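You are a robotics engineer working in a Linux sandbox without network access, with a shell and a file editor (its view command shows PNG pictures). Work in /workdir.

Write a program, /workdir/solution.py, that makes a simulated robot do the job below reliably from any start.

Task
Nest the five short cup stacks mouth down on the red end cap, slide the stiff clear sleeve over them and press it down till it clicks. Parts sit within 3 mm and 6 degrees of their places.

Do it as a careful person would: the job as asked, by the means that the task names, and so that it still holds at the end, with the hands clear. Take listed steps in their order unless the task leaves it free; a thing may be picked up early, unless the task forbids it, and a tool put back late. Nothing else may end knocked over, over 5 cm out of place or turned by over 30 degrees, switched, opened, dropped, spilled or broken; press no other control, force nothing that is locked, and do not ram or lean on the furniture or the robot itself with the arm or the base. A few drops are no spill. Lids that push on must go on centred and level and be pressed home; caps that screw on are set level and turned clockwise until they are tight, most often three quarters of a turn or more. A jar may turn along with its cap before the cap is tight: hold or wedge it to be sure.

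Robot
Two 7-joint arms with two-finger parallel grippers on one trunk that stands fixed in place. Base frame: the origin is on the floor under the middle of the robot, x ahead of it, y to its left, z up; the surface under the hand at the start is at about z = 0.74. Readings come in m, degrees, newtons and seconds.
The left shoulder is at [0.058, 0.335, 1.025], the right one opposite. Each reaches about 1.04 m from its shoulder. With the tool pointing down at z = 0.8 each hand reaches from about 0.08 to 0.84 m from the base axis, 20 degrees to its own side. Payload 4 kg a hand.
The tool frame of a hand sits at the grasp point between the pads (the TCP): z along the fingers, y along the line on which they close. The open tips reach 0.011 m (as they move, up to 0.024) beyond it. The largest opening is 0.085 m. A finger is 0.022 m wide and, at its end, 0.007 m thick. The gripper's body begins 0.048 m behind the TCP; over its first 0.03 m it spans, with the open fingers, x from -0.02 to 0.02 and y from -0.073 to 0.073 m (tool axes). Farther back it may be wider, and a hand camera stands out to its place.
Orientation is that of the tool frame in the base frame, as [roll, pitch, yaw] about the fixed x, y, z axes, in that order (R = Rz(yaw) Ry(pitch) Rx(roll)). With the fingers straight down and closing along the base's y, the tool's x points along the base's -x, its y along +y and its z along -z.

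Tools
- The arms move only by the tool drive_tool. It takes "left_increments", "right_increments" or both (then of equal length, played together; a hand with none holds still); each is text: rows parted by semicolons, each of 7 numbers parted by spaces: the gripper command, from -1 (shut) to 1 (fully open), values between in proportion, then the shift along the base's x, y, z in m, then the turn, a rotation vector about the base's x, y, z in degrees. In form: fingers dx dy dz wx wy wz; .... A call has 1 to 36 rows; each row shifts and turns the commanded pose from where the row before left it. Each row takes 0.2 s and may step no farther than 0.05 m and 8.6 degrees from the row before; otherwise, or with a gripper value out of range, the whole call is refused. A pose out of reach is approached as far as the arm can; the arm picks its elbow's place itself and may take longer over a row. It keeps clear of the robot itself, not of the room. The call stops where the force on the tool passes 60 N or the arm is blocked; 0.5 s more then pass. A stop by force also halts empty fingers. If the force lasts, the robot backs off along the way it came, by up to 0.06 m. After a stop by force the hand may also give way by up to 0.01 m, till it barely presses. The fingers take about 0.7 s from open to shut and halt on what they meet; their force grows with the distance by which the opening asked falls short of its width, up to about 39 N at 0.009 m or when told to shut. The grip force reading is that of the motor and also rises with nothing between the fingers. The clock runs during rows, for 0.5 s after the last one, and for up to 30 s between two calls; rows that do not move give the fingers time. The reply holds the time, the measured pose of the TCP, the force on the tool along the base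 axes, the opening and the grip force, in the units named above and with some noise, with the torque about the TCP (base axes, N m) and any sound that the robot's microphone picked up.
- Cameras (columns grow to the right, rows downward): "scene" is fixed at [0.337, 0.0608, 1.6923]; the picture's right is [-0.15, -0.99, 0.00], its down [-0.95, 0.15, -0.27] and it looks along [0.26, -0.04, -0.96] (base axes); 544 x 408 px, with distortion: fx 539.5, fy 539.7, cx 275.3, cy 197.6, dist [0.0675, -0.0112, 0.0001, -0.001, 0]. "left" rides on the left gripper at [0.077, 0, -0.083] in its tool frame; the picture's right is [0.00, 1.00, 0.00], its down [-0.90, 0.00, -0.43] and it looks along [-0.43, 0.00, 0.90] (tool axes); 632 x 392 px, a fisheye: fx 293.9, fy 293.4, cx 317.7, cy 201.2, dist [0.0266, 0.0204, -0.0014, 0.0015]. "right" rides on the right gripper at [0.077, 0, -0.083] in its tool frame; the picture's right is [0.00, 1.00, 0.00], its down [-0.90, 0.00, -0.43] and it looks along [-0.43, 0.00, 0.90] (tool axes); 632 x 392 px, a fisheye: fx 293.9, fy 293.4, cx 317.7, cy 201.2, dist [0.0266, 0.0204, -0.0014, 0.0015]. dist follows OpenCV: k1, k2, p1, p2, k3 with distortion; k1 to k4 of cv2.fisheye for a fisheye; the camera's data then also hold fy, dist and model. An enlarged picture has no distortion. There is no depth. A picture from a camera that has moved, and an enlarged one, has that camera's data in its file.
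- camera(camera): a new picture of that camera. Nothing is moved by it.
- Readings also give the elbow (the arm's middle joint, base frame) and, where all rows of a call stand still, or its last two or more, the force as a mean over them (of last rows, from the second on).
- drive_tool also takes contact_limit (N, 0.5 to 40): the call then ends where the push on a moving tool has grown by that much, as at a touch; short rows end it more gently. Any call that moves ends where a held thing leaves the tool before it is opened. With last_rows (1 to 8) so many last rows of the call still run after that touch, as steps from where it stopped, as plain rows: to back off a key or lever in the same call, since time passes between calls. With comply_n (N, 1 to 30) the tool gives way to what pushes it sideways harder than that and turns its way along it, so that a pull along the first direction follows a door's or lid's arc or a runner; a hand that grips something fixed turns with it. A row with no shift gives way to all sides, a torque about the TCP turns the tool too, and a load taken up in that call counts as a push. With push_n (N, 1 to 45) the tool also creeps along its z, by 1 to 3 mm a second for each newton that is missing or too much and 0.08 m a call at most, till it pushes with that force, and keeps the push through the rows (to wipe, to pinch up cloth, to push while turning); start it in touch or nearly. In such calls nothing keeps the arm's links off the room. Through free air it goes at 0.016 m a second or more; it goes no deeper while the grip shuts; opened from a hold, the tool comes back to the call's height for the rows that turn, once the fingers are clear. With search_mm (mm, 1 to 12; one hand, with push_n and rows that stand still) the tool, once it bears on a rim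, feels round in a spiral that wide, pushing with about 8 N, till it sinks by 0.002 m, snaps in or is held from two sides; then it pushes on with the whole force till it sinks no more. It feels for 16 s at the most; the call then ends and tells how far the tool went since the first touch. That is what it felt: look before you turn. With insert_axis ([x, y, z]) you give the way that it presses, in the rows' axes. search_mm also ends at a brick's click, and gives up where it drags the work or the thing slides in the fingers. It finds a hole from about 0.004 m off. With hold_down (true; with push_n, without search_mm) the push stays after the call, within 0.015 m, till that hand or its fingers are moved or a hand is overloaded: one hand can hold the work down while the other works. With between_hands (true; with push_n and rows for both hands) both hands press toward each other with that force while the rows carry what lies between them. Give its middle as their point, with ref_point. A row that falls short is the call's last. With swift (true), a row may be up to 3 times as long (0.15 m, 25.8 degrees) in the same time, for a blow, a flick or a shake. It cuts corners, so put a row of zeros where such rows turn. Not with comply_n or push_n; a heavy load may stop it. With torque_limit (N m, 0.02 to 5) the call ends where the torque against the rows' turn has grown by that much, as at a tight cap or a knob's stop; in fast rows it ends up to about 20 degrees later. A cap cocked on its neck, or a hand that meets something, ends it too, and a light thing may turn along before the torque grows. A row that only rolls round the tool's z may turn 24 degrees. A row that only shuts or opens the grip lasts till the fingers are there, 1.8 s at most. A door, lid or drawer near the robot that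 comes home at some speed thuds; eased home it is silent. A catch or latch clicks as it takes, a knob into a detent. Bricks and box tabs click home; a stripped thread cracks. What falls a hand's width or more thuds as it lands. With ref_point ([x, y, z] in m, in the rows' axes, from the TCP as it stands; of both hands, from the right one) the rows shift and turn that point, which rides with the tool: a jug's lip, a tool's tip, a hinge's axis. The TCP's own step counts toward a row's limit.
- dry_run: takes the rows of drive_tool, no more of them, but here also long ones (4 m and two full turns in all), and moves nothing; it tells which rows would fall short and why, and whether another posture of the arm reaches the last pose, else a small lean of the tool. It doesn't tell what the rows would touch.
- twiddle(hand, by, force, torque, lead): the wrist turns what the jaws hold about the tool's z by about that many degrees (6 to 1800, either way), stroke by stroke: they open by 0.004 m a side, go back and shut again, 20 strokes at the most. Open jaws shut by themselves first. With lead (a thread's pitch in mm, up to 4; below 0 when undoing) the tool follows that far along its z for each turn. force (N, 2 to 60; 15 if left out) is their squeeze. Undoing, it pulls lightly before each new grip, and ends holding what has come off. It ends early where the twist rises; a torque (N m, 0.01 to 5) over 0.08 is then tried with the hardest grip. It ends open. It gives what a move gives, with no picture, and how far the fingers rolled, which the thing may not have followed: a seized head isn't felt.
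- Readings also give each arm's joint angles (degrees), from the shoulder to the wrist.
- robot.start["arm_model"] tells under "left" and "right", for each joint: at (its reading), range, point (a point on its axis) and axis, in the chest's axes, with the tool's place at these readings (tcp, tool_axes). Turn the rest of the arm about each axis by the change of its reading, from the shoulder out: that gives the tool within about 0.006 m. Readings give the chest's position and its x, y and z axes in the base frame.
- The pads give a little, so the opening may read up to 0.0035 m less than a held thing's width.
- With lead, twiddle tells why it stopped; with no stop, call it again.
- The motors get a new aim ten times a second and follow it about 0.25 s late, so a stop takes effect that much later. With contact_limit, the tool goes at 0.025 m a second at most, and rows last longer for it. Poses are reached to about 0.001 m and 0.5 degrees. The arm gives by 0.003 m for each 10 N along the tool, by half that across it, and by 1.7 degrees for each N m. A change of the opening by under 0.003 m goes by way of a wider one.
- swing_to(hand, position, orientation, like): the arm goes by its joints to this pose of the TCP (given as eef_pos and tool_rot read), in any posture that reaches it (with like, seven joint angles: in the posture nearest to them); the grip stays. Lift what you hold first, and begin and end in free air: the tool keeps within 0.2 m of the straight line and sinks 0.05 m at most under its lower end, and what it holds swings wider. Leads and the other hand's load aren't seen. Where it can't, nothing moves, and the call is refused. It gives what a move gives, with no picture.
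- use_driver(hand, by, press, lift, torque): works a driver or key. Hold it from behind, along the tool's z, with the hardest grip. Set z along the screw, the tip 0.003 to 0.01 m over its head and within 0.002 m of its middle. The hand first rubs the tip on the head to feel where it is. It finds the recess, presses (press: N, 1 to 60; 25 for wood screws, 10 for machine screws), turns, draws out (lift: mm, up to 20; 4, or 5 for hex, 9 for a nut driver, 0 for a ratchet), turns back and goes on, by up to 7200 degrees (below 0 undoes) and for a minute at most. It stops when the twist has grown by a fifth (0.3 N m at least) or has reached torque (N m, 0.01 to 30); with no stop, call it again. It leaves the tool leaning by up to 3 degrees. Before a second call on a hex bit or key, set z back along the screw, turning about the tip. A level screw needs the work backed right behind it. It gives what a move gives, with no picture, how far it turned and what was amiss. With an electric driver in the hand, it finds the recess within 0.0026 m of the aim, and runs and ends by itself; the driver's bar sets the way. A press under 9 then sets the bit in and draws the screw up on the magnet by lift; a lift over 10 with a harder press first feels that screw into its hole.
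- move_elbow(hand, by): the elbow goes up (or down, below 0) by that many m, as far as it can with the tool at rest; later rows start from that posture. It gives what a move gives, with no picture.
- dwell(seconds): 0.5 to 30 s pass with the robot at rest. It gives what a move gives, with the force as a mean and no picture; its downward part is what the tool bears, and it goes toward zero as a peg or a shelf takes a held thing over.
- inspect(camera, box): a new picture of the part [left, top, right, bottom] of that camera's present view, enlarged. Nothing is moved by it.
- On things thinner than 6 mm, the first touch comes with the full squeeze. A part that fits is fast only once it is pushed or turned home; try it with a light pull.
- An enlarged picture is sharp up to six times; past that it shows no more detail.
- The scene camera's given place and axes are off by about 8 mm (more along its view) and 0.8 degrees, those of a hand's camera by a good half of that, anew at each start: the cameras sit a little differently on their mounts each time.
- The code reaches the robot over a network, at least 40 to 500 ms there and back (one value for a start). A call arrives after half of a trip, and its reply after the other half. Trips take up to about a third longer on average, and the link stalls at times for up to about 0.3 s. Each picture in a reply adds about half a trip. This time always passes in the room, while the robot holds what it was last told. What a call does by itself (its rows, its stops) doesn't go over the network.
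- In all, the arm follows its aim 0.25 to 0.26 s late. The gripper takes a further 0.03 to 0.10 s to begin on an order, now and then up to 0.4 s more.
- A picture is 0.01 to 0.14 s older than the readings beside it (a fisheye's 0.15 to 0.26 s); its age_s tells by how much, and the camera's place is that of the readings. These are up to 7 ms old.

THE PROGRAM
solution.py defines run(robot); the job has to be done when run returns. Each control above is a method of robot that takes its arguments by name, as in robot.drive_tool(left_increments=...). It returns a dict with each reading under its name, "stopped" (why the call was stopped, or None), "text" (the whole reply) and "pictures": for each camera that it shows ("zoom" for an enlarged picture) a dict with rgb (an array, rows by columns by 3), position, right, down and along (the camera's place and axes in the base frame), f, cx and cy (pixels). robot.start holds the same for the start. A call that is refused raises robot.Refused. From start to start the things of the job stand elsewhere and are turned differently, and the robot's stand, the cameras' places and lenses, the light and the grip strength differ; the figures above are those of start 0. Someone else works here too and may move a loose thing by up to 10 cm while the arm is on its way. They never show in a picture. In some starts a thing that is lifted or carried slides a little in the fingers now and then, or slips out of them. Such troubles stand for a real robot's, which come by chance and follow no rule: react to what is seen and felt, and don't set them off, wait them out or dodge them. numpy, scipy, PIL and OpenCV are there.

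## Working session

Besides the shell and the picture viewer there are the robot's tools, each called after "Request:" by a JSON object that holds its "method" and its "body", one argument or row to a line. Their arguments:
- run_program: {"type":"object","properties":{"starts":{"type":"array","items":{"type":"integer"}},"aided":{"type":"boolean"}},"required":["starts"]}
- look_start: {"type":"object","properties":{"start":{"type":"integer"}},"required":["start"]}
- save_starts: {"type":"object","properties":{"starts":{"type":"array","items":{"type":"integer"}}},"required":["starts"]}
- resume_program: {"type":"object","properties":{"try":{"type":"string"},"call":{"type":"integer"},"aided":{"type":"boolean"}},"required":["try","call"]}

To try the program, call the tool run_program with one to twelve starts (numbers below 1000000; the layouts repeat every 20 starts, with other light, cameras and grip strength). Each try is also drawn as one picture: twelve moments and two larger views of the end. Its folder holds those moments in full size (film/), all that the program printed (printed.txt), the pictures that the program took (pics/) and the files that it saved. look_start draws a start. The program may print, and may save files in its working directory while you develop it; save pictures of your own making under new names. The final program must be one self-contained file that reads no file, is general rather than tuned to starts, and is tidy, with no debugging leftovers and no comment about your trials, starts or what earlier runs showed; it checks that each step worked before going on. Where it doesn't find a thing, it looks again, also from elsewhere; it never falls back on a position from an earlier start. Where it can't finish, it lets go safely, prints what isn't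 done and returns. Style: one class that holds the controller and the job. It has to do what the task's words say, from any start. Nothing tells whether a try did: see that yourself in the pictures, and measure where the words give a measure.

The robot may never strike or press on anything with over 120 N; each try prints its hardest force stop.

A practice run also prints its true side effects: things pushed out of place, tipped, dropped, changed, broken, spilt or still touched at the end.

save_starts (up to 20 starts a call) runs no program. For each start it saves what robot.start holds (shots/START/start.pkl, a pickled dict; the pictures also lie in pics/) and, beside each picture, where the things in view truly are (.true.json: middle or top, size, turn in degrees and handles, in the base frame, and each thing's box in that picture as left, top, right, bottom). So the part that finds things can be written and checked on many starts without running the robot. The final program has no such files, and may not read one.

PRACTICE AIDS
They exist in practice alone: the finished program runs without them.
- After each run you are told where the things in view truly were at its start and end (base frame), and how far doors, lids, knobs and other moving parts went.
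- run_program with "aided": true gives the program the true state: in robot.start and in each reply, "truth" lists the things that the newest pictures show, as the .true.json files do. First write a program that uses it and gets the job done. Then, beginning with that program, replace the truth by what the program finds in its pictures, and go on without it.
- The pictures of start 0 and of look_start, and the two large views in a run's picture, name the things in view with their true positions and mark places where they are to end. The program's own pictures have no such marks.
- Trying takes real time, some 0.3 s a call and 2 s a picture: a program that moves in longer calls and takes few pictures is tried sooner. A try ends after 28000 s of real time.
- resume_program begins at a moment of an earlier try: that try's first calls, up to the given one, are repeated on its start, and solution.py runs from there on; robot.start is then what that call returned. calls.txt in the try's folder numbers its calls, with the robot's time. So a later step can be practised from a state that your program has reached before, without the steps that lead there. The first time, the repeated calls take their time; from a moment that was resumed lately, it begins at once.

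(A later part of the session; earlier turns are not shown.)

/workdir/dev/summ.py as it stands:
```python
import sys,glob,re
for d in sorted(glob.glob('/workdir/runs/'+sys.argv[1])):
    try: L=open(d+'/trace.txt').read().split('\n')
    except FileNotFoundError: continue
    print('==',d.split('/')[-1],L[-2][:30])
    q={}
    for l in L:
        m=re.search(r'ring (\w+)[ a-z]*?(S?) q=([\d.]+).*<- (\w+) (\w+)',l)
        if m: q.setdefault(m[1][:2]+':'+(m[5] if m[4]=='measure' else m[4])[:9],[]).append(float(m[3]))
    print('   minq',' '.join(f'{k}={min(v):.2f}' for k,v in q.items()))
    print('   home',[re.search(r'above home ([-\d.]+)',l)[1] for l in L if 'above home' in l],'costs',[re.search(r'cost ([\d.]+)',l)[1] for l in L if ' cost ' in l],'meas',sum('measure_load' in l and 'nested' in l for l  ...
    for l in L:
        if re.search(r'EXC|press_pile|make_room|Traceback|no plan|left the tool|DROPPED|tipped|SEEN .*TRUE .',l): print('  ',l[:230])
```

Request:
{"method": "run_program", "body": {
  "starts": [200,201,202,203,204,205,206,207,208,209,210,211]
}}

```text
start 200: the program ran to its end; ended at 652 s after 353 calls; force stops 0; side effects: none; picture: runs/014_start200/film.png
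truly, at the start (base frame, m): five-cup stack middle [0.602, 0.177, 0.773], turned 136.0 degrees; five-cup stack middle [0.647, 0.308, 0.773], turned -174.0 degrees; five-cup stack middle [0.711, 0.078, 0.773], turned 66.0 degrees; five-cup stack middle [0.76, 0.278, 0.773], turned -32.0 degrees; five-cup stack middle [0.576, 0.086, 0.773], turned 95.0 degrees; stiff clear sleeve middle [0.574, -0.223, 0.819], turned 109.0 degrees; red sleeve end cap middle [0.67, -0.015, 0.756], turned -90.0 degrees; sleeving leaflet middle [0.868, -0.027, 0.873], turned -91.0 degrees; red scrap tray middle [0.385, 0.49, 0.751], turned -90.0 degrees
truly, at the end (base frame, m): five-cup stack middle [0.669, -0.014, 0.827], turned 114.0 degrees; five-cup stack middle [0.669, -0.014, 0.869], turned 159.0 degrees; five-cup stack middle [0.669, -0.014, 0.785], turned -73.0 degrees; five-cup stack middle [0.67, -0.014, 0.848], turned -59.0 degrees; five-cup stack middle [0.669, -0.014, 0.806], turned 61.0 degrees; stiff clear sleeve middle [0.67, -0.015, 0.831], turned 125.0 degrees; new curling die middle [0.385, 0.61, 0.81], turned -90.0 degrees; red scrap tray middle [0.385, 0.49, 0.751], turned -90.0 degrees; red hose plug middle [0.415, -0.562, 0.748], turned -180.0 degrees; blue hose plug middle [0.495, -0.557, 0.748], turned -180.0 degrees; yellow hose plug middle [0.335, -0.552, 0.748], turned -180.0 degrees; curling punch leaflet middle [0.653, 0.65, 0.873], turned -90.0 degrees; worn curling die middle [0.385, 0.715, 0.748], turned -78.0 degrees
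Setback: the cup stack slipped out of the fingers.
Setback: the cup stack slipped out of the fingers.
Setback: the cup stack slipped out of the fingers.
Done: five stacks are nested on the cap and the sleeve has clicked home.

start 201: the program ran to its end; ended at 339 s after 221 calls; force stops 0; side effects: none; picture: runs/014_start201/film.png
truly, at the start (base frame, m): five-cup stack middle [0.564, 0.273, 0.773], turned -15.0 degrees; five-cup stack middle [0.586, 0.378, 0.773], turned 68.0 degrees; five-cup stack middle [0.731, 0.2, 0.773], turned -29.0 degrees; five-cup stack middle [0.675, 0.407, 0.773], turned -91.0 degrees; five-cup stack middle [0.614, 0.128, 0.773], turned 29.0 degrees; stiff clear sleeve middle [0.727, -0.112, 0.819], turned -141.0 degrees; brass cone nut middle [0.435, 0.71, 0.861], turned -90.0 degrees; red scrap tray middle [0.435, 0.59, 0.751], turned -90.0 degrees; nylon pilot cone middle [0.435, 0.71, 0.835], turned -90.0 degrees; new curling die middle [0.435, 0.71, 0.81], turned -90.0 degrees; red sleeve end cap middle [0.72, 0.085, 0.756], turned -90.0 degrees
truly, at the end (base frame, m): five-cup stack middle [0.72, 0.086, 0.827], turned -31.0 degrees; five-cup stack middle [0.72, 0.085, 0.848], turned 46.0 degrees; five-cup stack middle [0.72, 0.085, 0.806], turned -38.0 degrees; five-cup stack middle [0.72, 0.085, 0.869], turned -120.0 degrees; five-cup stack middle [0.72, 0.085, 0.785], turned 29.0 degrees; stiff clear sleeve middle [0.72, 0.085, 0.831], turned -129.0 degrees; red hose plug middle [0.465, -0.462, 0.748], turned -180.0 degrees; yellow hose plug middle [0.385, -0.452, 0.748], turned -180.0 degrees; blue hose plug middle [0.545, -0.457, 0.748], turned -180.0 degrees; red scrap tray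 middle [0.435, 0.59, 0.751], turned -90.0 degrees
Done: five stacks are nested on the cap and the sleeve has clicked home.

start 202: the program ran to its end; ended at 348 s after 225 calls; force stops 0; side effects: none; picture: runs/014_start202/film.png
truly, at the start (base frame, m): five-cup stack middle [0.565, 0.148, 0.773], turned 110.0 degrees; five-cup stack middle [0.619, 0.294, 0.773], turned -115.0 degrees; five-cup stack middle [0.685, 0.145, 0.773], turned -24.0 degrees; five-cup stack middle [0.722, 0.232, 0.773], turned 67.0 degrees; five-cup stack middle [0.515, -0.148, 0.773], turned 13.0 degrees; stiff clear sleeve middle [0.648, -0.145, 0.819], turned 107.0 degrees; red sleeve end cap middle [0.67, -0.015, 0.756], turned -90.0 degrees; red scrap tray middle [0.385, 0.49, 0.751], turned -90.0 degrees; brass cone nut middle [0.385, 0.61, 0.861], turned -90.0 degrees; nylon pilot cone middle [0.385, 0.61, 0.835], turned -90.0 degrees; new curling die middle [0.385, 0.61, 0.81], turned -90.0 degrees; sleeving leaflet middle [0.849, -0.043, 0.873], turned -86.0 degrees; blue hose plug middle [0.495, -0.557, 0.748], turned -180.0 degrees; red hose plug middle [0.415, -0.562, 0.748], turned -180.0 degrees
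truly, at the end (base frame, m): five-cup stack middle [0.67, -0.014, 0.806], turned 106.0 degrees; five-cup stack middle [0.67, -0.013, 0.869], turned -139.0 degrees; five-cup stack middle [0.67, -0.014, 0.785], turned -52.0 degrees; five-cup stack middle [0.67, -0.013, 0.848], turned 49.0 degrees; five-cup stack middle [0.67, -0.014, 0.827], turned 25.0 degrees; stiff clear sleeve middle [0.67, -0.014, 0.831], turned 117.0 degrees; nylon pilot cone middle [0.385, 0.61, 0.835], turned -90.0 degrees; new curling die middle [0.385, 0.61, 0.81], turned -90.0 degrees; red scrap tray middle [0.385, 0.49, 0.751], turned -90.0 degrees; red hose plug middle [0.415, -0.562, 0.748], turned -180.0 degrees; blue hose plug middle [0.495, -0.557, 0.748], turned -180.0 degrees; yellow hose plug middle [0.335, -0.552, 0.748], turned -180.0 degrees; curling punch leaflet middle [0.653, 0.65, 0.873], turned -90.0 degrees; worn curling die middle [0.385, 0.715, 0.748], turned -78.0 degrees
Done: five stacks are nested on the cap and the sleeve has clicked home.

start 203: the program ran to its end; ended at 497 s after 264 calls; force stops 0; side effects: none; picture: runs/014_start203/film.png
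truly, at the start (base frame, m): five-cup stack middle [0.517, -0.026, 0.773], turned 109.0 degrees; five-cup stack middle [0.662, 0.184, 0.773], turned -29.0 degrees; five-cup stack middle [0.644, 0.073, 0.773], turned -37.0 degrees; five-cup stack middle [0.853, 0.198, 0.773], turned -12.0 degrees; five-cup stack middle [0.582, -0.301, 0.773], turned 179.0 degrees; stiff clear sleeve middle [0.632, -0.157, 0.819], turned -11.0 degrees; red sleeve end cap middle [0.67, -0.065, 0.756], turned -90.0 degrees; red scrap tray middle [0.385, 0.44, 0.751], turned -90.0 degrees; brass cone nut middle [0.385, 0.56, 0.861], turned -90.0 degrees; nylon pilot cone middle [0.385, 0.56, 0.835], turned -90.0 degrees; new curling die middle [0.385, 0.56, 0.81], turned -90.0 degrees
truly, at the end (base frame, m): five-cup stack middle [0.671, -0.064, 0.806], turned 97.0 degrees; five-cup stack middle [0.67, -0.063, 0.827], turned -63.0 degrees; five-cup stack middle [0.671, -0.064, 0.785], turned -60.0 degrees; five-cup stack middle [0.671, -0.063, 0.869], turned -4.0 degrees; five-cup stack middle [0.671, -0.063, 0.848], turned -147.0 degrees; stiff clear sleeve middle [0.67, -0.065, 0.831], turned -4.0 degrees; red scrap tray middle [0.385, 0.44, 0.751], turned -90.0 degrees; red hose plug middle [0.415, -0.612, 0.748], turned -180.0 degrees; curling punch leaflet middle [0.653, 0.6, 0.873], turned -90.0 degrees; blue hose plug middle [0.495, -0.607, 0.748], turned -180.0 degrees; yellow hose plug middle [0.335, -0.602, 0.748], turned -180.0 degrees
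Done: five stacks are nested on the cap and the sleeve has clicked home.

start 204: the program ran to its end; ended at 458 s after 279 calls; force stops 0; side effects: none; picture: runs/014_start204/film.png
truly, at the start (base frame, m): five-cup stack middle [0.522, 0.044, 0.773], turned 144.0 degrees; five-cup stack middle [0.554, 0.175, 0.773], turned -18.0 degrees; five-cup stack middle [0.64, 0.027, 0.773], turned -43.0 degrees; five-cup stack middle [0.85, 0.119, 0.773], turned -133.0 degrees; five-cup stack middle [0.581, -0.074, 0.773], turned 151.0 degrees; stiff clear sleeve middle [0.546, -0.235, 0.819], turned -168.0 degrees; brass cone nut middle [0.385, 0.51, 0.861], turned -90.0 degrees; red scrap tray middle [0.385, 0.39, 0.751], turned -90.0 degrees; nylon pilot cone middle [0.385, 0.51, 0.835], turned -90.0 degrees; new curling die middle [0.385, 0.51, 0.81], turned -90.0 degrees; red sleeve end cap middle [0.67, -0.115, 0.756], turned -90.0 degrees; curling punch leaflet middle [0.653, 0.55, 0.873], turned -90.0 degrees; sleeving leaflet middle [0.845, -0.202, 0.873], turned -86.0 degrees
truly, at the end (base frame, m): five-cup stack middle [0.67, -0.114, 0.827], turned 138.0 degrees; five-cup stack middle [0.67, -0.114, 0.869], turned -28.0 degrees; five-cup stack middle [0.67, -0.114, 0.806], turned -59.0 degrees; five-cup stack middle [0.67, -0.114, 0.848], turned -156.0 degrees; five-cup stack middle [0.67, -0.115, 0.785], turned 143.0 degrees; stiff clear sleeve middle [0.67, -0.114, 0.831], turned -159.0 degrees; brass cone nut middle [0.385, 0.51, 0.861], turned -90.0 degrees; nylon pilot cone middle [0.385, 0.51, 0.835], turned -90.0 degrees; new curling die middle [0.385, 0.51, 0.81], turned -90.0 degrees; red scrap tray middle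 [0.385, 0.39, 0.751], turned -90.0 degrees; curling punch leaflet middle [0.653, 0.55, 0.873], turned -90.0 degrees; worn curling die middle [0.385, 0.615, 0.748], turned -78.0 degrees; red hose plug middle [0.415, -0.662, 0.748], turned -180.0 degrees; blue hose plug middle [0.495, -0.657, 0.748], turned -180.0 degrees; yellow hose plug middle [0.335, -0.652, 0.748], turned -180.0 degrees
Setback: a cup stack is no longer where it was.
Setback: the cup stack slipped out of the fingers.
Done: five stacks are nested on the cap and the sleeve has clicked home.

start 205: the program ran to its end; ended at 445 s after 297 calls; force stops 0; side effects: none; picture: runs/014_start205/film.png
truly, at the start (base frame, m): five-cup stack middle [0.545, 0.121, 0.773], turned -4.0 degrees; five-cup stack middle [0.657, 0.187, 0.773], turned -139.0 degrees; five-cup stack middle [0.554, -0.035, 0.773], turned 30.0 degrees; five-cup stack middle [0.653, 0.088, 0.773], turned -167.0 degrees; five-cup stack middle [0.552, -0.296, 0.773], turned 141.0 degrees; stiff clear sleeve middle [0.669, -0.219, 0.819], turned 50.0 degrees; brass cone nut middle [0.385, 0.56, 0.861], turned -90.0 degrees; nylon pilot cone middle [0.385, 0.56, 0.835], turned -90.0 degrees; new curling die middle [0.385, 0.56, 0.81], turned -90.0 degrees; worn curling die middle [0.385, 0.665, 0.748], turned -78.0 degrees; curling punch leaflet middle [0.653, 0.6, 0.873], turned -90.0 degrees; red scrap tray middle [0.385, 0.44, 0.751], turned -90.0 degrees; red sleeve end cap middle [0.67, -0.065, 0.756], turned -90.0 degrees; brass ejector middle [0.479, 0.945, 0.774], turned -90.0 degrees; brass ejector middle [0.537, 0.945, 0.774], turned -90.0 degrees; sleeving leaflet middle [0.851, -0.124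, 0.873], turned -89.0 degrees
truly, at the end (base frame, m): five-cup stack middle [0.67, -0.065, 0.827], turned -14.0 degrees; five-cup stack middle [0.67, -0.065, 0.848], turned -157.0 degrees; five-cup stack middle [0.67, -0.065, 0.785], turned 23.0 degrees; five-cup stack middle [0.67, -0.065, 0.806], turned -165.0 degrees; five-cup stack middle [0.669, -0.065, 0.869], turned 165.0 degrees; stiff clear sleeve middle [0.67, -0.065, 0.831], turned 71.0 degrees; brass cone nut middle [0.385, 0.56, 0.861], turned -90.0 degrees; nylon pilot cone middle [0.385, 0.56, 0.835], turned -90.0 degrees; new curling die middle [0.385, 0.56, 0.81], turned -90.0 degrees; red scrap tray middle [0.385, 0.44, 0.751], turned -90.0 degrees; red hose plug middle [0.415, -0.612, 0.748], turned -180.0 degrees; blue hose plug middle [0.495, -0.607, 0.748], turned -180.0 degrees; curling punch leaflet middle [0.653, 0.6, 0.873], turned -90.0 degrees; yellow hose plug middle [0.335, -0.602, 0.748], turned -180.0 degrees; worn curling die middle [0.385, 0.665, 0.748], turned -78.0 degrees
Setback: a cup stack is no longer where it was.
Setback: the sleeve is not where it should be.
Done: five stacks are nested on the cap and the sleeve has clicked home.

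start 206: the program ran to its end; ended at 367 s after 225 calls; force stops 0; side effects: none; picture: runs/014_start206/film.png
truly, at the start (base frame, m): five-cup stack middle [0.539, 0.101, 0.773], turned -140.0 degrees; five-cup stack middle [0.666, 0.089, 0.773], turned -79.0 degrees; five-cup stack middle [0.666, -0.003, 0.773], turned 163.0 degrees; five-cup stack middle [0.705, 0.195, 0.773], turned 107.0 degrees; five-cup stack middle [0.533, -0.237, 0.773], turned -146.0 degrees; stiff clear sleeve middle [0.626, -0.252, 0.819], turned -123.0 degrees; red scrap tray middle [0.385, 0.39, 0.751], turned -90.0 degrees; brass cone nut middle [0.385, 0.51, 0.861], turned -90.0 degrees; red sleeve end cap middle [0.67, -0.115, 0.756], turned -90.0 degrees; nylon pilot cone middle [0.385, 0.51, 0.835], turned -90.0 degrees; new curling die middle [0.385, 0.51, 0.81], turned -90.0 degrees; curling punch leaflet middle [0.653, 0.55, 0.873], turned -90.0 degrees; sleeving leaflet middle [0.82, -0.119, 0.873], turned -92.0 degrees
truly, at the end (base frame, m): five-cup stack middle [0.67, -0.114, 0.848], turned -150.0 degrees; five-cup stack middle [0.67, -0.114, 0.827], turned -96.0 degrees; five-cup stack middle [0.669, -0.114, 0.785], turned 138.0 degrees; five-cup stack middle [0.67, -0.114, 0.869], turned 83.0 degrees; five-cup stack middle [0.67, -0.114, 0.806], turned -139.0 degrees; stiff clear sleeve middle [0.67, -0.114, 0.831], turned -111.0 degrees; red scrap tray middle [0.385, 0.39, 0.751], turned -90.0 degrees; curling punch leaflet middle [0.653, 0.55, 0.873], turned -90.0 degrees; red hose plug middle [0.415, -0.662, 0.748], turned -180.0 degrees; blue hose plug middle [0.495, -0.657, 0.748], turned -180.0 degrees; yellow hose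 plug middle [0.335, -0.652, 0.748], turned -180.0 degrees
Done: five stacks are nested on the cap and the sleeve has clicked home.

start 207: the program ran to its end; ended at 373 s after 227 calls; force stops 0; side effects: none; picture: runs/014_start207/film.png
truly, at the start (base frame, m): five-cup stack middle [0.539, 0.208, 0.773], turned 76.0 degrees; five-cup stack middle [0.696, 0.346, 0.773], turned 75.0 degrees; five-cup stack middle [0.639, 0.143, 0.773], turned -81.0 degrees; five-cup stack middle [0.717, 0.249, 0.773], turned 96.0 degrees; five-cup stack middle [0.556, -0.212, 0.773], turned -87.0 degrees; stiff clear sleeve middle [0.672, -0.186, 0.819], turned -79.0 degrees; red sleeve end cap middle [0.67, 0.035, 0.756], turned -90.0 degrees; blue hose plug middle [0.495, -0.507, 0.748], turned -180.0 degrees; red hose plug middle [0.415, -0.512, 0.748], turned -180.0 degrees; sleeving leaflet middle [0.874, 0.035, 0.873], turned -90.0 degrees; yellow hose plug middle [0.335, -0.502, 0.748], turned -180.0 degrees
truly, at the end (base frame, m): five-cup stack middle [0.67, 0.036, 0.806], turned 70.0 degrees; five-cup stack middle [0.67, 0.036, 0.869], turned 47.0 degrees; five-cup stack middle [0.67, 0.036, 0.785], turned -89.0 degrees; five-cup stack middle [0.67, 0.036, 0.827], turned 107.0 degrees; five-cup stack middle [0.67, 0.037, 0.848], turned -65.0 degrees; stiff clear sleeve middle [0.67, 0.035, 0.831], turned -61.0 degrees; red hose plug middle [0.415, -0.512, 0.748], turned -180.0 degrees; blue hose plug middle [0.495, -0.507, 0.748], turned -180.0 degrees; red scrap tray middle [0.385, 0.54, 0.751], turned -90.0 degrees; yellow hose plug middle [0.335, -0.502, 0.748], turned -180.0 degrees; curling punch leaflet middle [0.654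, 0.7, 0.873], turned -90.0 degrees
Done: five stacks are nested on the cap and the sleeve has clicked home.

start 208: the program ran to its end; ended at 353 s after 239 calls; force stops 0; side effects: none; picture: runs/014_start208/film.png
truly, at the start (base frame, m): five-cup stack middle [0.569, 0.146, 0.773], turned 41.0 degrees; five-cup stack middle [0.674, 0.244, 0.773], turned -174.0 degrees; five-cup stack middle [0.671, 0.089, 0.773], turned 142.0 degrees; five-cup stack middle [0.768, 0.212, 0.773], turned 45.0 degrees; five-cup stack middle [0.586, -0.055, 0.773], turned -10.0 degrees; stiff clear sleeve middle [0.609, -0.136, 0.819], turned 173.0 degrees; red scrap tray middle [0.435, 0.44, 0.751], turned -90.0 degrees; brass cone nut middle [0.435, 0.56, 0.861], turned -90.0 degrees; nylon pilot cone middle [0.435, 0.56, 0.835], turned -90.0 degrees; new curling die middle [0.435, 0.56, 0.81], turned -90.0 degrees; red sleeve end cap middle [0.72, -0.065, 0.756], turned -90.0 degrees
truly, at the end (base frame, m): five-cup stack middle [0.721, -0.065, 0.827], turned 33.0 degrees; five-cup stack middle [0.721, -0.065, 0.869], turned 168.0 degrees; five-cup stack middle [0.722, -0.064, 0.806], turned 129.0 degrees; five-cup stack middle [0.721, -0.065, 0.848], turned 26.0 degrees; five-cup stack middle [0.721, -0.064, 0.785], turned -6.0 degrees; stiff clear sleeve middle [0.72, -0.065, 0.831], turned 175.0 degrees; brass cone nut middle [0.435, 0.56, 0.861], turned -90.0 degrees; nylon pilot cone middle [0.435, 0.56, 0.835], turned -90.0 degrees; new curling die middle [0.435, 0.56, 0.81], turned -90.0 degrees; red scrap tray middle [0.435, 0.44, 0.751], turned -90.0 degrees; yellow hose plug middle [0.385, -0.602, 0.748], turned -180.0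 degrees; red hose plug middle [0.465, -0.612, 0.748], turned -180.0 degrees; blue hose plug middle [0.545, -0.607, 0.748], turned -180.0 degrees; worn curling die middle [0.435, 0.665, 0.748], turned -78.0 degrees; curling punch leaflet middle [0.703, 0.6, 0.873], turned -90.0 degrees
Setback: the cup stack slipped out of the fingers.
Done: five stacks are nested on the cap and the sleeve has clicked home.

start 209: the program ran to its end; ended at 2590 s after 1147 calls; force stops 0; side effects: tube cups5 on the floor; picture: runs/014_start209/film.png
truly, at the start (base frame, m): five-cup stack middle [0.565, -0.002, 0.773], turned -173.0 degrees; five-cup stack middle [0.524, 0.11, 0.773], turned -136.0 degrees; five-cup stack middle [0.635, 0.071, 0.773], turned 6.0 degrees; five-cup stack middle [0.58, 0.227, 0.773], turned -92.0 degrees; five-cup stack middle [0.53, -0.094, 0.773], turned -54.0 degrees; stiff clear sleeve middle [0.652, -0.223, 0.819], turned -127.0 degrees; red sleeve end cap middle [0.67, -0.065, 0.756], turned -90.0 degrees; red scrap tray middle [0.385, 0.44, 0.751], turned -90.0 degrees; sleeving leaflet middle [0.874, -0.065, 0.873], turned -90.0 degrees
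truly, at the end (base frame, m): five-cup stack middle [0.52, -0.065, 0.773], turned 83.0 degrees; five-cup stack middle [0.67, -0.065, 0.806], turned -112.0 degrees; five-cup stack middle [0.548, 0.023, 0.773], turned -49.0 degrees; five-cup stack middle [0.67, -0.065, 0.785], turned -163.0 degrees; five-cup stack middle [0.516, -0.032, 0.023], turned 79.0 degrees; stiff clear sleeve middle [0.655, 0.14, 0.819], turned 125.0 degrees; brass cone nut middle [0.385, 0.56, 0.861], turned -90.0 degrees; nylon pilot cone middle [0.385, 0.56, 0.835], turned -90.0 degrees; new curling die middle [0.385, 0.56, 0.81], turned -90.0 degrees; red scrap tray middle [0.385, 0.44, 0.751], turned -90.0 degrees; red hose plug middle [0.415, -0.612, 0.748], turned -180.0 degrees; curling punch leaflet middle [0.653, 0.6, 0.873], turned -90.0 degrees; blue hose plug middle [0.495, -0.607, 0.748], turned -180.0 degrees; yellow hose plug middle [0.335, -0.602, 0.748], turned -180.0 degrees; worn curling die middle [0.385, 0.665, 0.748], turned -78.0 degrees
Setback: the cup stack slipped out of the fingers.
Setback: the sleeve slipped out of the fingers.
Setback: the sleeve slipped out of the fingers.
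Setback: the pile is not complete.
Setback: the cup stack slipped out of the fingers.
Setback: a cup stack is missing.
Setback: the cup stack slipped out of the fingers.
Not done: 2 of 5 stacks are nested and the sleeve is not on.

start 210: the program ran to its end; ended at 327 s after 222 calls; force stops 0; side effects: none; picture: runs/014_start210/film.png
truly, at the start (base frame, m): five-cup stack middle [0.546, 0.119, 0.773], turned -173.0 degrees; five-cup stack middle [0.545, 0.241, 0.773], turned -32.0 degrees; five-cup stack middle [0.666, 0.164, 0.773], turned 165.0 degrees; five-cup stack middle [0.631, 0.237, 0.773], turned -93.0 degrees; five-cup stack middle [0.58, 0.026, 0.773], turned 22.0 degrees; stiff clear sleeve middle [0.614, -0.104, 0.819], turned -94.0 degrees; red sleeve end cap middle [0.67, 0.035, 0.756], turned -90.0 degrees; red scrap tray middle [0.385, 0.54, 0.751], turned -90.0 degrees; brass cone nut middle [0.385, 0.66, 0.861], turned -90.0 degrees
truly, at the end (base frame, m): five-cup stack middle [0.67, 0.035, 0.827], turned -172.0 degrees; five-cup stack middle [0.67, 0.035, 0.869], turned -51.0 degrees; five-cup stack middle [0.669, 0.035, 0.806], turned -179.0 degrees; five-cup stack middle [0.67, 0.035, 0.848], turned -104.0 degrees; five-cup stack middle [0.669, 0.035, 0.785], turned 24.0 degrees; stiff clear sleeve middle [0.67, 0.035, 0.831], turned -85.0 degrees; red hose plug middle [0.415, -0.512, 0.748], turned -180.0 degrees; blue hose plug middle [0.495, -0.507, 0.748], turned -180.0 degrees; red scrap tray middle [0.385, 0.54, 0.751], turned -90.0 degrees; yellow hose plug middle [0.335, -0.502, 0.748], turned -180.0 degrees; curling punch leaflet middle [0.654, 0.7, 0.873], turned -90.0 degrees
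Done: five stacks are nested on the cap and the sleeve has clicked home.

start 211: the program ran to its end; ended at 408 s after 234 calls; force stops 0; side effects: none; picture: runs/014_start211/film.png
truly, at the start (base frame, m): five-cup stack middle [0.46, 0.152, 0.773], turned -101.0 degrees; five-cup stack middle [0.535, 0.283, 0.773], turned 116.0 degrees; five-cup stack middle [0.689, 0.267, 0.773], turned -3.0 degrees; five-cup stack middle [0.766, 0.382, 0.773], turned 26.0 degrees; five-cup stack middle [0.553, -0.076, 0.773], turned 113.0 degrees; stiff clear sleeve middle [0.536, 0.064, 0.819], turned 97.0 degrees; sleeving leaflet middle [0.791, -0.024, 0.873], turned -91.0 degrees; red sleeve end cap middle [0.62, 0.085, 0.756], turned -90.0 degrees; blue hose plug middle [0.445, -0.457, 0.748], turned -180.0 degrees; red hose plug middle [0.365, -0.462, 0.748], turned -180.0 degrees
truly, at the end (base frame, m): five-cup stack middle [0.621, 0.085, 0.785], turned -178.0 degrees; five-cup stack middle [0.62, 0.086, 0.848], turned 127.0 degrees; five-cup stack middle [0.62, 0.086, 0.827], turned -89.0 degrees; five-cup stack middle [0.62, 0.086, 0.869], turned 15.0 degrees; five-cup stack middle [0.62, 0.085, 0.806], turned 39.0 degrees; stiff clear sleeve middle [0.62, 0.086, 0.831], turned 101.0 degrees; blue hose plug middle [0.445, -0.457, 0.748], turned -180.0 degrees; red hose plug middle [0.365, -0.462, 0.748], turned -180.0 degrees; yellow hose plug middle [0.285, -0.452, 0.748], turned -180.0 degrees; red scrap tray middle [0.335, 0.59, 0.751], turned -90.0 degrees; curling punch leaflet middle [0.603, 0.75, 0.873], turned -90.0 degrees
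Done: five stacks are nested on the cap and the sleeve has clicked home.
```

```bash
cd /workdir; python3 dev/summ.py '014*' | cut -c1-220 | grep -v "no plan" | head -90
```

```text
== 014_start200 [353 652.3] cpu 74.720731886
   minq en:find_cap=0.97 en:calibrate=0.81 fi:straddle=0.76 fi:pick=0.62 en:inspect_p=1.00 fi:measure_l=0.65 fi:inspect_p=0.79 cl:straddle=0.62 cl:pick=0.65 mo:measure_l=1.00 cl:measure_l=0.58 cl:inspect_p=0.98
   home ['4.7', '7.0', '3.9', '4.6', '7.7', '0.7'] costs ['1.0', '8.8', '1.4', '0.8', '0.0', '0.2', '0.0', '0.0', '0.2'] meas 8
   [ 68 126.1]    ! None stopped in row 6 (left hand): the held thing left the tool; the comman [0.6704, -0.0155, 0.8324] [-0.3, -0.2, -0.6]
   [ 68 126.1]    EXC RuntimeError('the cup stack slipped out of the fingers')
   [103 218.9]    tipped [-3.6  9.3 -1.3] -> [717.1 127.4 805.9] [ 0.  0. 10.] grip 0.017 z [ 2.6 -6.8 -6.8] [ 6.3  4.4 -6.4] x [-2.5  6.3 -7.3] [5.3 3.7 7.7]
   [113 243.6]    ! None stopped in row 15 (right hand): the held thing left the tool; the comm [0.6571, 0.0843, 0.8464] [0.3, 0.1, 1.5]
   [113 243.6]    EXC RuntimeError('the cup stack slipped out of the fingers')
   [207 395.4]    ! None stopped in row 1 (left hand): the held thing left the tool; the comman [0.6355, 0.0894, 0.9057] [-0.4, -1.1, 0.1]
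   [207 395.4]    EXC RuntimeError('the cup stack slipped out of the fingers')
   [240 459.9]    ! None stopped in row 4 (left hand): the held thing left the tool; the comman [0.6272, 0.0901, 0.7895] [0.3, 0.1, 0.1]
== 014_start201 [221 339.1] cpu 19.356674409
   minq en:find_cap=0.95 en:calibrate=0.95 fi:straddle=0.77 fi:pick=0.67 fi:measure_l=0.56 fi:inspect_p=0.76 cl:straddle=0.73 cl:pick=0.70 mo:measure_l=0.83 cl:measure_l=0.53 cl:inspect_p=0.95
   home ['0.1', '3.2', '8.0', '4.0', '3.9', '0.8'] costs ['0.7', '0.0', '0.0', '0.0', '0.0', '0.4'] meas 6
== 014_start202 [225 347.8] cpu 21.207703426
   minq en:find_cap=0.97 en:calibrate=0.93 fi:straddle=0.82 fi:pick=0.72 fi:measure_l=0.53 fi:inspect_p=0.92 cl:straddle=0.69 cl:pick=0.66 mo:measure_l=0.84 cl:measure_l=0.57 cl:inspect_p=0.98
   home ['0.9', '4.3', '3.1', '3.0', '3.0', '0.2'] costs ['0.9', '0.0', '0.3', '0.2', '0.0', '0.2'] meas 6
== 014_start203 [264 497.0] cpu 28.31939266600
   minq en:find_cap=0.89 en:calibrate=0.93 fi:straddle=0.78 fi:pick=0.67 fi:measure_l=0.63 fi:inspect_p=0.81 cl:straddle=0.76 cl:pick=0.78 mo:measure_l=0.84 cl:measure_l=0.62 cl:inspect_p=0.99
   home ['0.1', '0.2', '1.9', '-0.5', '4.9', '1.0'] costs ['0.8', '0.6', '0.4', '1.5', '0.0', '6.7', '0.2'] meas 6
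== 014_start204 [279 457.5] cpu 37.647817655
   minq en:find_cap=0.88 en:calibrate=0.88 en:inspect_p=1.00 fi:straddle=0.86 fi:pick=0.71 fi:measure_l=0.69 fi:inspect_p=0.83 cl:straddle=0.62 cl:pick=0.60 mo:measure_l=0.97 cl:measure_l=0.49 cl:inspect_p=0.92
   home ['0.1', '1.6', '-0.6', '-0.3', '22.9', '0.8'] costs ['0.9', '0.9', '0.2', '0.3', '1.3', '0.2', '0.2', '0.0'] meas 6
   [ 56 105.1]    EXC RuntimeError('a cup stack is no longer where it was')
   [194 320.7]    ! None stopped in row 7 (left hand): the held thing left the tool; the comman [0.6337, -0.0088, 0.949] [-0.1, -0.3, 0.5]
   [194 320.7]    EXC RuntimeError('the cup stack slipped out of the fingers')
== 014_start205 [297 444.9] cpu 37.94275367900
   minq en:find_cap=0.97 en:calibrate=0.89 fi:straddle=0.80 fi:pick=0.67 fi:measure_l=0.67 fi:inspect_p=0.79 cl:straddle=0.61 cl:pick=0.56 mo:measure_l=0.88 cl:measure_l=0.35 cl:inspect_p=0.97
   home ['0.1', '1.8', '0.0', '0.5', '4.4', '1.1'] costs ['0.9', '0.8', '1.1', '0.0', '0.0', '0.2', '0.0', '0.2'] meas 7
   [ 79 125.7]    EXC RuntimeError('a cup stack is no longer where it was')
   [232 337.8]    EXC RuntimeError('the sleeve is not where it should be')
== 014_start206 [225 366.7] cpu 21.90371954899
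   minq en:find_cap=0.88 en:calibrate=0.97 fi:straddle=0.75 fi:pick=0.62 fi:measure_l=0.69 fi:inspect_p=0.90 cl:straddle=0.81 cl:pick=0.78 mo:measure_l=0.81 cl:measure_l=0.58 cl:inspect_p=0.99
   home ['-0.1', '1.9', '1.4', '0.6', '0.7', '0.6'] costs ['1.0', '0.0', '0.2', '0.0', '0.1', '0.2'] meas 6
== 014_start207 [227 372.5] cpu 20.752292522
   minq en:find_cap=0.96 en:calibrate=0.92 fi:straddle=0.83 fi:pick=0.67 fi:measure_l=0.66 fi:inspect_p=0.91 cl:straddle=0.75 cl:pick=0.78 mo:measure_l=0.85 cl:measure_l=0.61 cl:inspect_p=0.98
   home ['1.3', '11.0', '0.4', '3.6', '5.5', '0.5'] costs ['0.7', '0.0', '0.7', '0.2', '0.2', '0.2'] meas 6
== 014_start208 [239 353.1] cpu 25.51658245600
   minq en:find_cap=0.95 en:calibrate=0.94 fi:straddle=0.83 fi:pick=0.72 fi:measure_l=0.64 fi:inspect_p=0.92 cl:straddle=0.67 cl:pick=0.48 mo:measure_l=0.85 cl:measure_l=0.59 cl:inspect_p=0.99
   home ['0.7', '3.2', '0.3', '10.2', '0.7'] costs ['1.8', '0.4', '0.4', '0.4', '0.5', '0.0'] meas 5
   [173 250.8]    ! None stopped in row 6 (left hand): the held thing left the tool; the comman [0.7193, -0.069, 0.9472] [0.0, -0.4, -0.1]
   [173 250.8]    EXC RuntimeError('the cup stack slipped out of the fingers')
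   [179 263.1] press_pile left nested 4
== 014_start209 [1147 2590.0] cpu 685.77464233
   minq en:find_cap=0.89 en:calibrate=0.76 fi:straddle=0.75 fi:pick=0.62 fi:measure_l=0.64 fi:inspect_p=0.42 cl:straddle=0.62 cl:pick=0.60 cl:inspect_p=0.38
   home ['0.1', '1.4', '0.1', '4.4', '3.7', '-0.4', '-1.4'] costs ['0.9', '0.2', '0.2', '0.2', '0.2', '0.0', '0.2', '8.5', '9.4', '8.3', '12.5', '6.6', '9.1', '0.2', '0.2', '5.6', '8.8', '1.0', '8.9', '7.6', '1.2', '12.9
   [146 249.0]    ! thud stopped in row 6 (left hand): the held thing left the tool; the comman [0.6043, 0.0259, 0.9257] [-0.3, 0.7, 0.5]
   [146 249.0]    EXC RuntimeError('the cup stack slipped out of the fingers')
   [236 398.1]    ! thud stopped in row 8 (right hand): the held thing left the tool; the comma [0.6701, -0.1758, 1.0488] [-0.1, 0.6, -0.2]
   [236 398.1]    EXC RuntimeError('the sleeve slipped out of the fingers')
   [271 482.2]    tipped [3.5 9.4 0. ] -> [527.9 172.3 767.8] [-3.1  9.5  0. ] grip 0.13 z [ 1.8  4.7 -8.7] [-1.5  4.8 -8.7] x [3.1 8.1 5. ] [-2.7  8.2  5. ]
   [288 519.7] press_pile right nested 5
   [324 612.0]    tipped [-3.   9.5  0. ] -> [669.9 185.3 897.3] [ 0.  0. 10.] grip 0.023 z [ 1.9 -6.1 -7.7] [ 3.7  6.7 -6.4] x [ 2.3 -7.3  6.4] [-3.1 -5.6 -7.7]
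   [335 637.0]    ! None stopped in row 1 (left hand): the held thing left the tool; the comman [0.6713, 0.186, 0.9178] [0.3, 0.4, 0.2]
   [335 637.0]    EXC RuntimeError('the sleeve slipped out of the fingers')
   [345 654.3] press_pile left nested 5
   [386 747.3]    tipped [-8.8  4.7 -1.3] -> [523.  137.6 806.3] [ 0.  0. 10.] grip 0.017 z [ 7.3 -3.9 -5.7] [-0.8  6.6 -7.4] x [ 5.  -2.7  8.2] [ 0.9 -7.4 -6.7]
   [432 868.1]    tipped [-1.5  9.8 -1.3] -> [548.6  23.5 806.3] [ 0.  0. 10.] grip 0.017 z [ 1.  -6.2 -7.8] [ 7.2 -4.5 -5.3] x [-1.2  7.7 -6.3] [ 4.5 -2.8  8.5]
   [437 883.0]    ! None stopped in row 4 (left hand): the held thing left the tool; the comman [0.5174, 0.16, 0.7674] [-1.2, -0.1, 0.3]
   [476 974.6]    tipped [ 9.4 -3.2 -1.3] -> [ 538.3 -184.4  757.9] [-3.1 -9.4 -1.3] grip 0.035 z [ 5.8 -2.  -7.9] [-1.9 -5.8 -7.9] x [ 7.5 -2.6  6.1] [-2.4 -7.5  6.1]
   [523 1100.8]    tipped [-3.2 -9.4 -1.3] -> [ 523.  -266.9  806.3] [ 0.  0. 10.] grip 0.017 z [ 2.7  7.8 -5.7] [-4.  -5.4 -7.4] x [1.9 5.4 8.2] [ 4.4  6.  -6.7]
   [540 1135.5] press_pile right nested 4
   [589 1223.3] press_pile right nested 5
   [601 1247.7] press_pile left nested 5
   [611 1266.4]    EXC RuntimeError('the pile is not complete')
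   [644 1358.8]    tipped [ 9.7 -2.1 -1.3] -> [ 517.  -142.6  757.9] [-3.1 -9.4 -1.3] grip 0.035 z [ 6.  -1.3 -7.9] [-1.9 -5.8 -7.9] x [ 7.7 -1.7  6.1] [-2.4 -7.5  6.1]
   [690 1500.3]    tipped [-3.2 -9.4 -1.3] -> [ 523.  -266.9  806.3] [ 0.  0. 10.] grip 0.017 z [ 2.7  7.8 -5.7] [-4.  -5.4 -7.4] x [1.9 5.4 8.2] [ 4.4  6.  -6.7]
   [708 1535.8] press_pile right nested 4
   [750 1619.0]    ! None stopped in row 7 (right hand): the held thing left the tool; the comma [0.6731, -0.0642, 0.9085] [1.0, 0.1, -0.1]
   [750 1619.0]    EXC RuntimeError('the cup stack slipped out of the fingers')
   [756 1630.6] press_pile right nested 4
   [793 1734.9]    tipped [-8.6 -4.9 -1.3] -> [521.7   4.  757.9] [-8.  -5.8 -1.3] grip 0.017 z [ 4.   2.2 -8.9] [ 3.7  2.7 -8.9] x [7.8 4.4 4.6] [7.2 5.2 4.6]
   [808 1764.7] press_pile right nested 4
   [845 1863.6]    tipped [-7.8 -6.1 -1.3] -> [ 523.  -266.9  806.3] [ 0.  0. 10.] grip 0.017 z [ 6.5  5.1 -5.7] [-4.  -5.4 -7.4] x [4.5 3.5 8.2] [ 4.4  6.  -6.7]
   [862 1899.7] press_pile right nested 4
   [916 1992.6]    EXC RuntimeError('a cup stack is missing')
   [949 2089.9]    tipped [ 0.6  9.9 -1.3] -> [517.  -79.4 757.9] [-3.1  9.4 -1.3] grip 0.017 z [-0.1 -1.2 -9.9] [ 0.4 -1.2 -9.9] x [-0.6 -9.9  1.3] [ 3.1 -9.4  1.3]
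   [994 2210.6]    tipped [-3.2  9.4 -1.3] -> [548.6  23.5 806.3] [ 0.  0. 10.] grip 0.017 z [ 2.4 -6.9 -6.8] [ 6.2  4.5 -6.4] x [-2.2  6.4 -7.3] [5.2 3.8 7.7]
   [1041 2329.4]    tipped [ 0.   9.9 -1.3] -> [ 542.1 -194.8  757.9] [-3.1  9.4 -1.3] grip 0.017 z [-0.  -1.3 -9.9] [ 2.8 -0.3 -9.6] x [-0.  -9.9  1.3] [ 3.1 -9.4  1.3]
   [1086 2444.5]    tipped [-3.2  9.4 -1.3] -> [ 527.2 -111.   806.3] [ 0.  0. 10.] grip 0.017 z [ 2.4 -6.9 -6.8] [ 6.9  3.3 -6.4] x [-2.2  6.4 -7.3] [5.8 2.8 7.7]
   [1094 2463.4]    ! None stopped in row 1 (right hand): the held thing left the tool; the comma [0.5467, -0.2059, 0.7788] [0.4, 0.1, -0.5]
   [1094 2463.4]    EXC RuntimeError('the cup stack slipped out of the fingers')
   [1128 2546.2]    tipped [-3.1  9.4 -1.3] -> [519.9 -64.7 806.3] [ 0.  0. 10.] grip 0.017 z [ 2.  -6.  -7.8] [ 7.3  4.3 -5.3] x [-2.4  7.4 -6.3] [4.6 2.7 8.5]
== 014_start210 [222 327.2] cpu 21.137608765
   minq en:find_cap=0.97 en:calibrate=0.91 fi:straddle=0.83 fi:pick=0.60 fi:measure_l=0.68 fi:inspect_p=0.90 cl:straddle=0.62 cl:pick=0.56 mo:measure_l=0.90 cl:measure_l=0.50 cl:inspect_p=0.94
   home ['0.2', '4.8', '7.4', '4.6', '5.4', '0.8'] costs ['0.7', '0.5', '0.0', '0.0', '0.0', '0.2'] meas 6
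== 014_start211 [234 408.4] cpu 20.56995557900
   minq en:find_cap=1.00 en:calibrate=0.90 fi:straddle=0.60 fi:pick=0.64 fi:measure_l=0.56 fi:inspect_p=0.81 cl:straddle=0.84 cl:pick=0.67 mo:measure_l=0.87 cl:measure_l=0.57 cl:inspect_p=0.99
   home ['1.1', '1.0', '4.8', '1.3', '5.4', '1.1'] costs ['7.1', '7.4', '6.7', '1.7', '0.5', '0.0'] meas 6
```

```bash
cd /workdir; grep -v "cand\|dry\|ring " runs/014_start209/trace.txt | cut -c1-190 | head -130
```

```text
[  0   0.0] work None nested 0
[  2  11.4]    swing left [-22.3, 9.8, -0.3, 91.3, -1.4, 76.0, 22.4] None
[  4  21.7]    swing right [-21.7, 9.8, 0.0, 91.2, -1.0, 76.2, 21.9] None
[  8  25.9] calibrate left nested 0
[ 24  52.7]    swing left [-22.8, 9.8, -1.1, 91.3, -1.1, 76.1, 22.1] None
[ 39  72.9]    cap [669.9 -64.7 764.3] [-5.4  4.  12.1] [-6. -6.  2.] [ 0.2  1.2 -7.8] [ 0. -1.  0.]
[ 39  72.9] survey right nested 0
[ 52  90.7]    SEEN  n=6 TRUE 
[ 52  90.7] rearrange left nested 0
[ 52  90.7] plan_next_part left nested 0
[ 52  90.7]    plan right cost 0.9 top [565.2  -0.8 806.3] az 33/24 lean 30
[ 52  90.7] pick left nested 0
[ 64 117.2]    width 0.0414 force 6.1 joints [30.9, 42.1, -2.3, 106.4, 28.6, 1.4, -27.3]
[ 64 117.2] bring_over_pile right nested 0
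[ 66 120.5] measure_load right nested 0
[ 67 120.5]    axis [-0.1  0.2 57.3]
[ 67 120.5] feel_way_down right nested 0
[ 71 128.1]    ! None stopped in row 7 (right hand): the force on the tool changed by as muc [0.6708, -0.0646, 0.8012] [0.6, 0.9, 0.3]
[ 71 128.1]    True above home 0.1 width 0.0416 force 7.6 joints [18.2, 47.8, -8.1, 92.6, 26.8, 10.8, -23.0]
[ 74 133.2] inspect_pile right nested 1
[ 76 134.3]    nested 1 sleeved False pile-cap [-0.  -0.  52.8]
[ 76 134.3] plan_next_part right nested 1
[ 76 134.3]    plan left cost 0.2 top [635.2  73.2 806.3] az -24/-33 lean 30
[ 76 134.3] pick right nested 1
[ 88 154.5]    width 0.0413 force 6.8 joints [23.7, 44.2, -0.6, 101.0, 7.7, 4.5, -7.2]
[ 88 154.5] bring_over_pile left nested 1
[ 91 159.6] measure_load left nested 1
[ 92 159.6]    axis [-0.1  0.2 57.3]
[ 92 159.6] feel_way_down left nested 1
[ 99 173.3]    ! None stopped in row 7 (left hand): the force on the tool changed by as much [0.6688, -0.0657, 0.8247] [0.1, -0.2, 1.0]
[ 99 173.3]    True above home 1.4 width 0.0424 force 9.6 joints [30.6, 51.2, -4.7, 77.6, 10.8, 21.7, -8.6]
[102 178.1] inspect_pile left nested 2
[104 179.2]    nested 2 sleeved False pile-cap [-1.  -0.1 74.3]
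[104 179.2] plan_next_part left nested 2
[104 179.2]    plan right cost 0.2 top [530.  -92.  806.3] az 27/24 lean 30
[104 179.2] pick left nested 2
[116 199.4]    width 0.0409 force 6.5 joints [31.3, 37.2, 6.5, 121.2, 23.1, -9.2, -23.9]
[116 199.4] bring_over_pile right nested 2
[119 204.5] measure_load right nested 2
[120 204.5]    axis [-0.  -0.4 57.3]
[120 204.5] feel_way_down right nested 2
[127 218.7]    ! None stopped in row 7 (right hand): the force on the tool changed by as muc [0.6689, -0.0631, 0.8431] [0.3, -1.2, 1.6]
[127 218.7]    True above home 0.1 width 0.0426 force 8.8 joints [17.7, 43.6, -9.8, 91.7, 25.3, 16.1, -21.7]
[130 223.6] inspect_pile right nested 3
[132 224.7]    nested 3 sleeved False pile-cap [-0.8  1.1 95.3]
[132 224.7] plan_next_part right nested 3
[132 224.7]    plan left cost 0.2 top [524.8 111.2 806.3] az -26/-33 lean 30
[132 224.7] pick right nested 3
[144 244.3]    width 0.0408 force 6.5 joints [26.5, 36.2, 2.3, 123.6, 9.1, -9.9, -8.8]
[144 244.3] bring_over_pile left nested 3
[146 249.0]    ! thud stopped in row 6 (left hand): the held thing left the tool; the comman [0.6043, 0.0259, 0.9257] [-0.3, 0.7, 0.5]
[146 249.0]    EXC RuntimeError('the cup stack slipped out of the fingers')
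[146 249.0] back_off left nested 3
[146 249.0] put_down left nested 3
[150 257.0] work left nested 3
[150 257.0] inspect_pile left nested 3
[152 261.0]    nested 3 sleeved False pile-cap [-0.5  2.4 95.5]
[152 261.0] survey left nested 3
[166 279.5]    SEEN  n=3 TRUE 
[166 279.5] rearrange right nested 3
[166 279.5] plan_next_part right nested 3
[166 279.5]    plan left cost 0.2 top [604.8  26.  806.3] az -29/-33 lean 30
[166 279.5] pick right nested 3
[178 305.5]    width 0.0409 force 7.1 joints [29.5, 43.7, 0.6, 101.9, -6.7, 4.3, 6.9]
[178 305.5] bring_over_pile left nested 3
[180 309.4] measure_load left nested 3
[181 309.4]    axis [-0.1  0.2 57.3]
[181 309.4] feel_way_down left nested 3
[188 323.1]    ! None stopped in row 5 (left hand): the force on the tool changed by as much [0.6692, -0.065, 0.8684] [-0.7, 0.5, 2.5]
[188 323.1]    True above home 4.4 width 0.0417 force 8.0 joints [34.4, 47.3, 3.0, 76.2, -4.9, 26.7, 3.9]
[191 327.6] inspect_pile left nested 4
[193 328.7]    nested 4 sleeved False pile-cap [ -0.6   1.  117.3]
[193 328.7] plan_next_part left nested 4
[193 328.7]    plan left cost 0.0 top [580.8 229.2 806.3] az -11/-33 lean 30
[193 328.7] pick left nested 4
[204 344.2]    width 0.0407 force 6.5 joints [8.6, 37.3, -2.7, 120.2, -8.5, -7.6, 9.8]
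[204 344.2] bring_over_pile left nested 4
[207 350.8] measure_load left nested 4
[208 350.8]    axis [-0.1 -0.  57.3]
[208 350.8] feel_way_down left nested 4
[215 364.3]    ! None stopped in row 6 (left hand): the force on the tool changed by as much [0.6686, -0.065, 0.8887] [0.1, 0.1, -0.5]
[215 364.3]    True above home 3.7 width 0.0417 force 8.2 joints [34.6, 45.6, 3.0, 75.5, -4.1, 28.9, 3.1]
[218 369.0] inspect_pile left nested 5
[220 370.1]    nested 5 sleeved False pile-cap [ -0.4   0.2 137.6]
[220 370.1] plan_next_part left nested 5
[220 370.1]    plan right cost 0.2 top [ 654.  -224.   897.3] az 11/24 lean 40
[221 374.7] inspect_pile right nested 5
[223 378.3]    nested 5 sleeved False pile-cap [ -0.4  -1.1 136.8]
[223 378.3] pick right nested 5
[234 393.7]    width 0.0565 force 14.1 joints [9.5, 32.5, 0.0, 112.8, 8.0, -5.2, -7.0]
[234 393.7] bring_over_pile right nested 5
[236 398.1]    ! thud stopped in row 8 (right hand): the held thing left the tool; the comma [0.6701, -0.1758, 1.0488] [-0.1, 0.6, -0.2]
[236 398.1]    EXC RuntimeError('the sleeve slipped out of the fingers')
[236 398.1] back_off right nested 5
[236 398.1] put_down right nested 5
[240 405.6] work right nested 5
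[240 405.6] inspect_pile right nested 5
[243 409.9]    nested 5 sleeved False pile-cap [ -0.7  -0.7 137.4]
[243 409.9] survey right nested 5
[269 457.7]    SEEN s[ 732 -113  768]@69/0.0 n=1 TRUE 
[269 457.7] rearrange right nested 5
[270 482.2] plan_rearranging right nested 5
[271 482.2]    tipped [3.5 9.4 0. ] -> [527.9 172.3 767.8] [-3.1  9.5  0. ] grip 0.13 z [ 1.8  4.7 -8.7] [-1.5  4.8 -8.7] x [3.1 8.1 5. ] [-2.7  8.2  5. ]
[271 482.2]    plan right cost 8.5 top [760.  -38.9 767.8] az 69/108 lean 30
[271 482.2] pick right nested 5
[278 498.7]    width 0.0562 force 13.7 joints [-10.9, 61.1, -27.1, 71.2, -6.7, 39.0, 73.3]
[278 498.7] put_down right nested 5
[282 509.8]    ! None stopped in row 10 (right hand): the force on the tool changed by as mu [0.5695, 0.0464, 0.7714] [0.2, 0.1, 0.9]
[285 515.1] work right nested 5
[285 515.1] inspect_pile right nested 5
[288 519.7] press_pile right nested 5
[296 535.1]    nested 5 sleeved False pile-cap [  3.9   1.2 132.8]
[296 535.1] survey right nested 5
[322 583.2]    SEEN s[555  93 768]@108/0.0 n=1 TRUE 
[322 583.2] rearrange right nested 5
[323 612.0] plan_rearranging right nested 5
[324 612.0]    tipped [-3.   9.5  0. ] -> [669.9 185.3 897.3] [ 0.  0. 10.] grip 0.023 z [ 1.9 -6.1 -7.7] [ 3.7  6.7 -6.4] x [ 2.3 -7.3  6.4] [-3.1 -5.6 -7.7]
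[324 612.0]    plan left cost 9.4 top [531.4 168.5 767.8] az -72/61 lean 40
[324 612.0] pick right nested 5
[332 630.1]    width 0.0565 force 17.3 joints [-16.5, 50.2, -22.8, 111.5, -65.9, 23.0, 137.5]
[332 630.1] put_down left nested 5
[335 637.0]    ! None stopped in row 1 (left hand): the held thing left the tool; the comman [0.6713, 0.186, 0.9178] [0.3, 0.4, 0.2]
[335 637.0]    EXC RuntimeError('the sleeve slipped out of the fingers')
[335 637.0] back_off left nested 5
[335 637.0] put_down left nested 5
[341 650.4]    swing left [-20.9, 10.0, 1.5, 91.2, -1.7, 76.2, 22.9] None
[341 650.4] work left nested 5
[341 650.4] inspect_pile left nested 5
[345 654.3] press_pile left nested 5
[357 672.9]    nested 4 sleeved False pile-cap [  4.9  -4.6 125. ]
```

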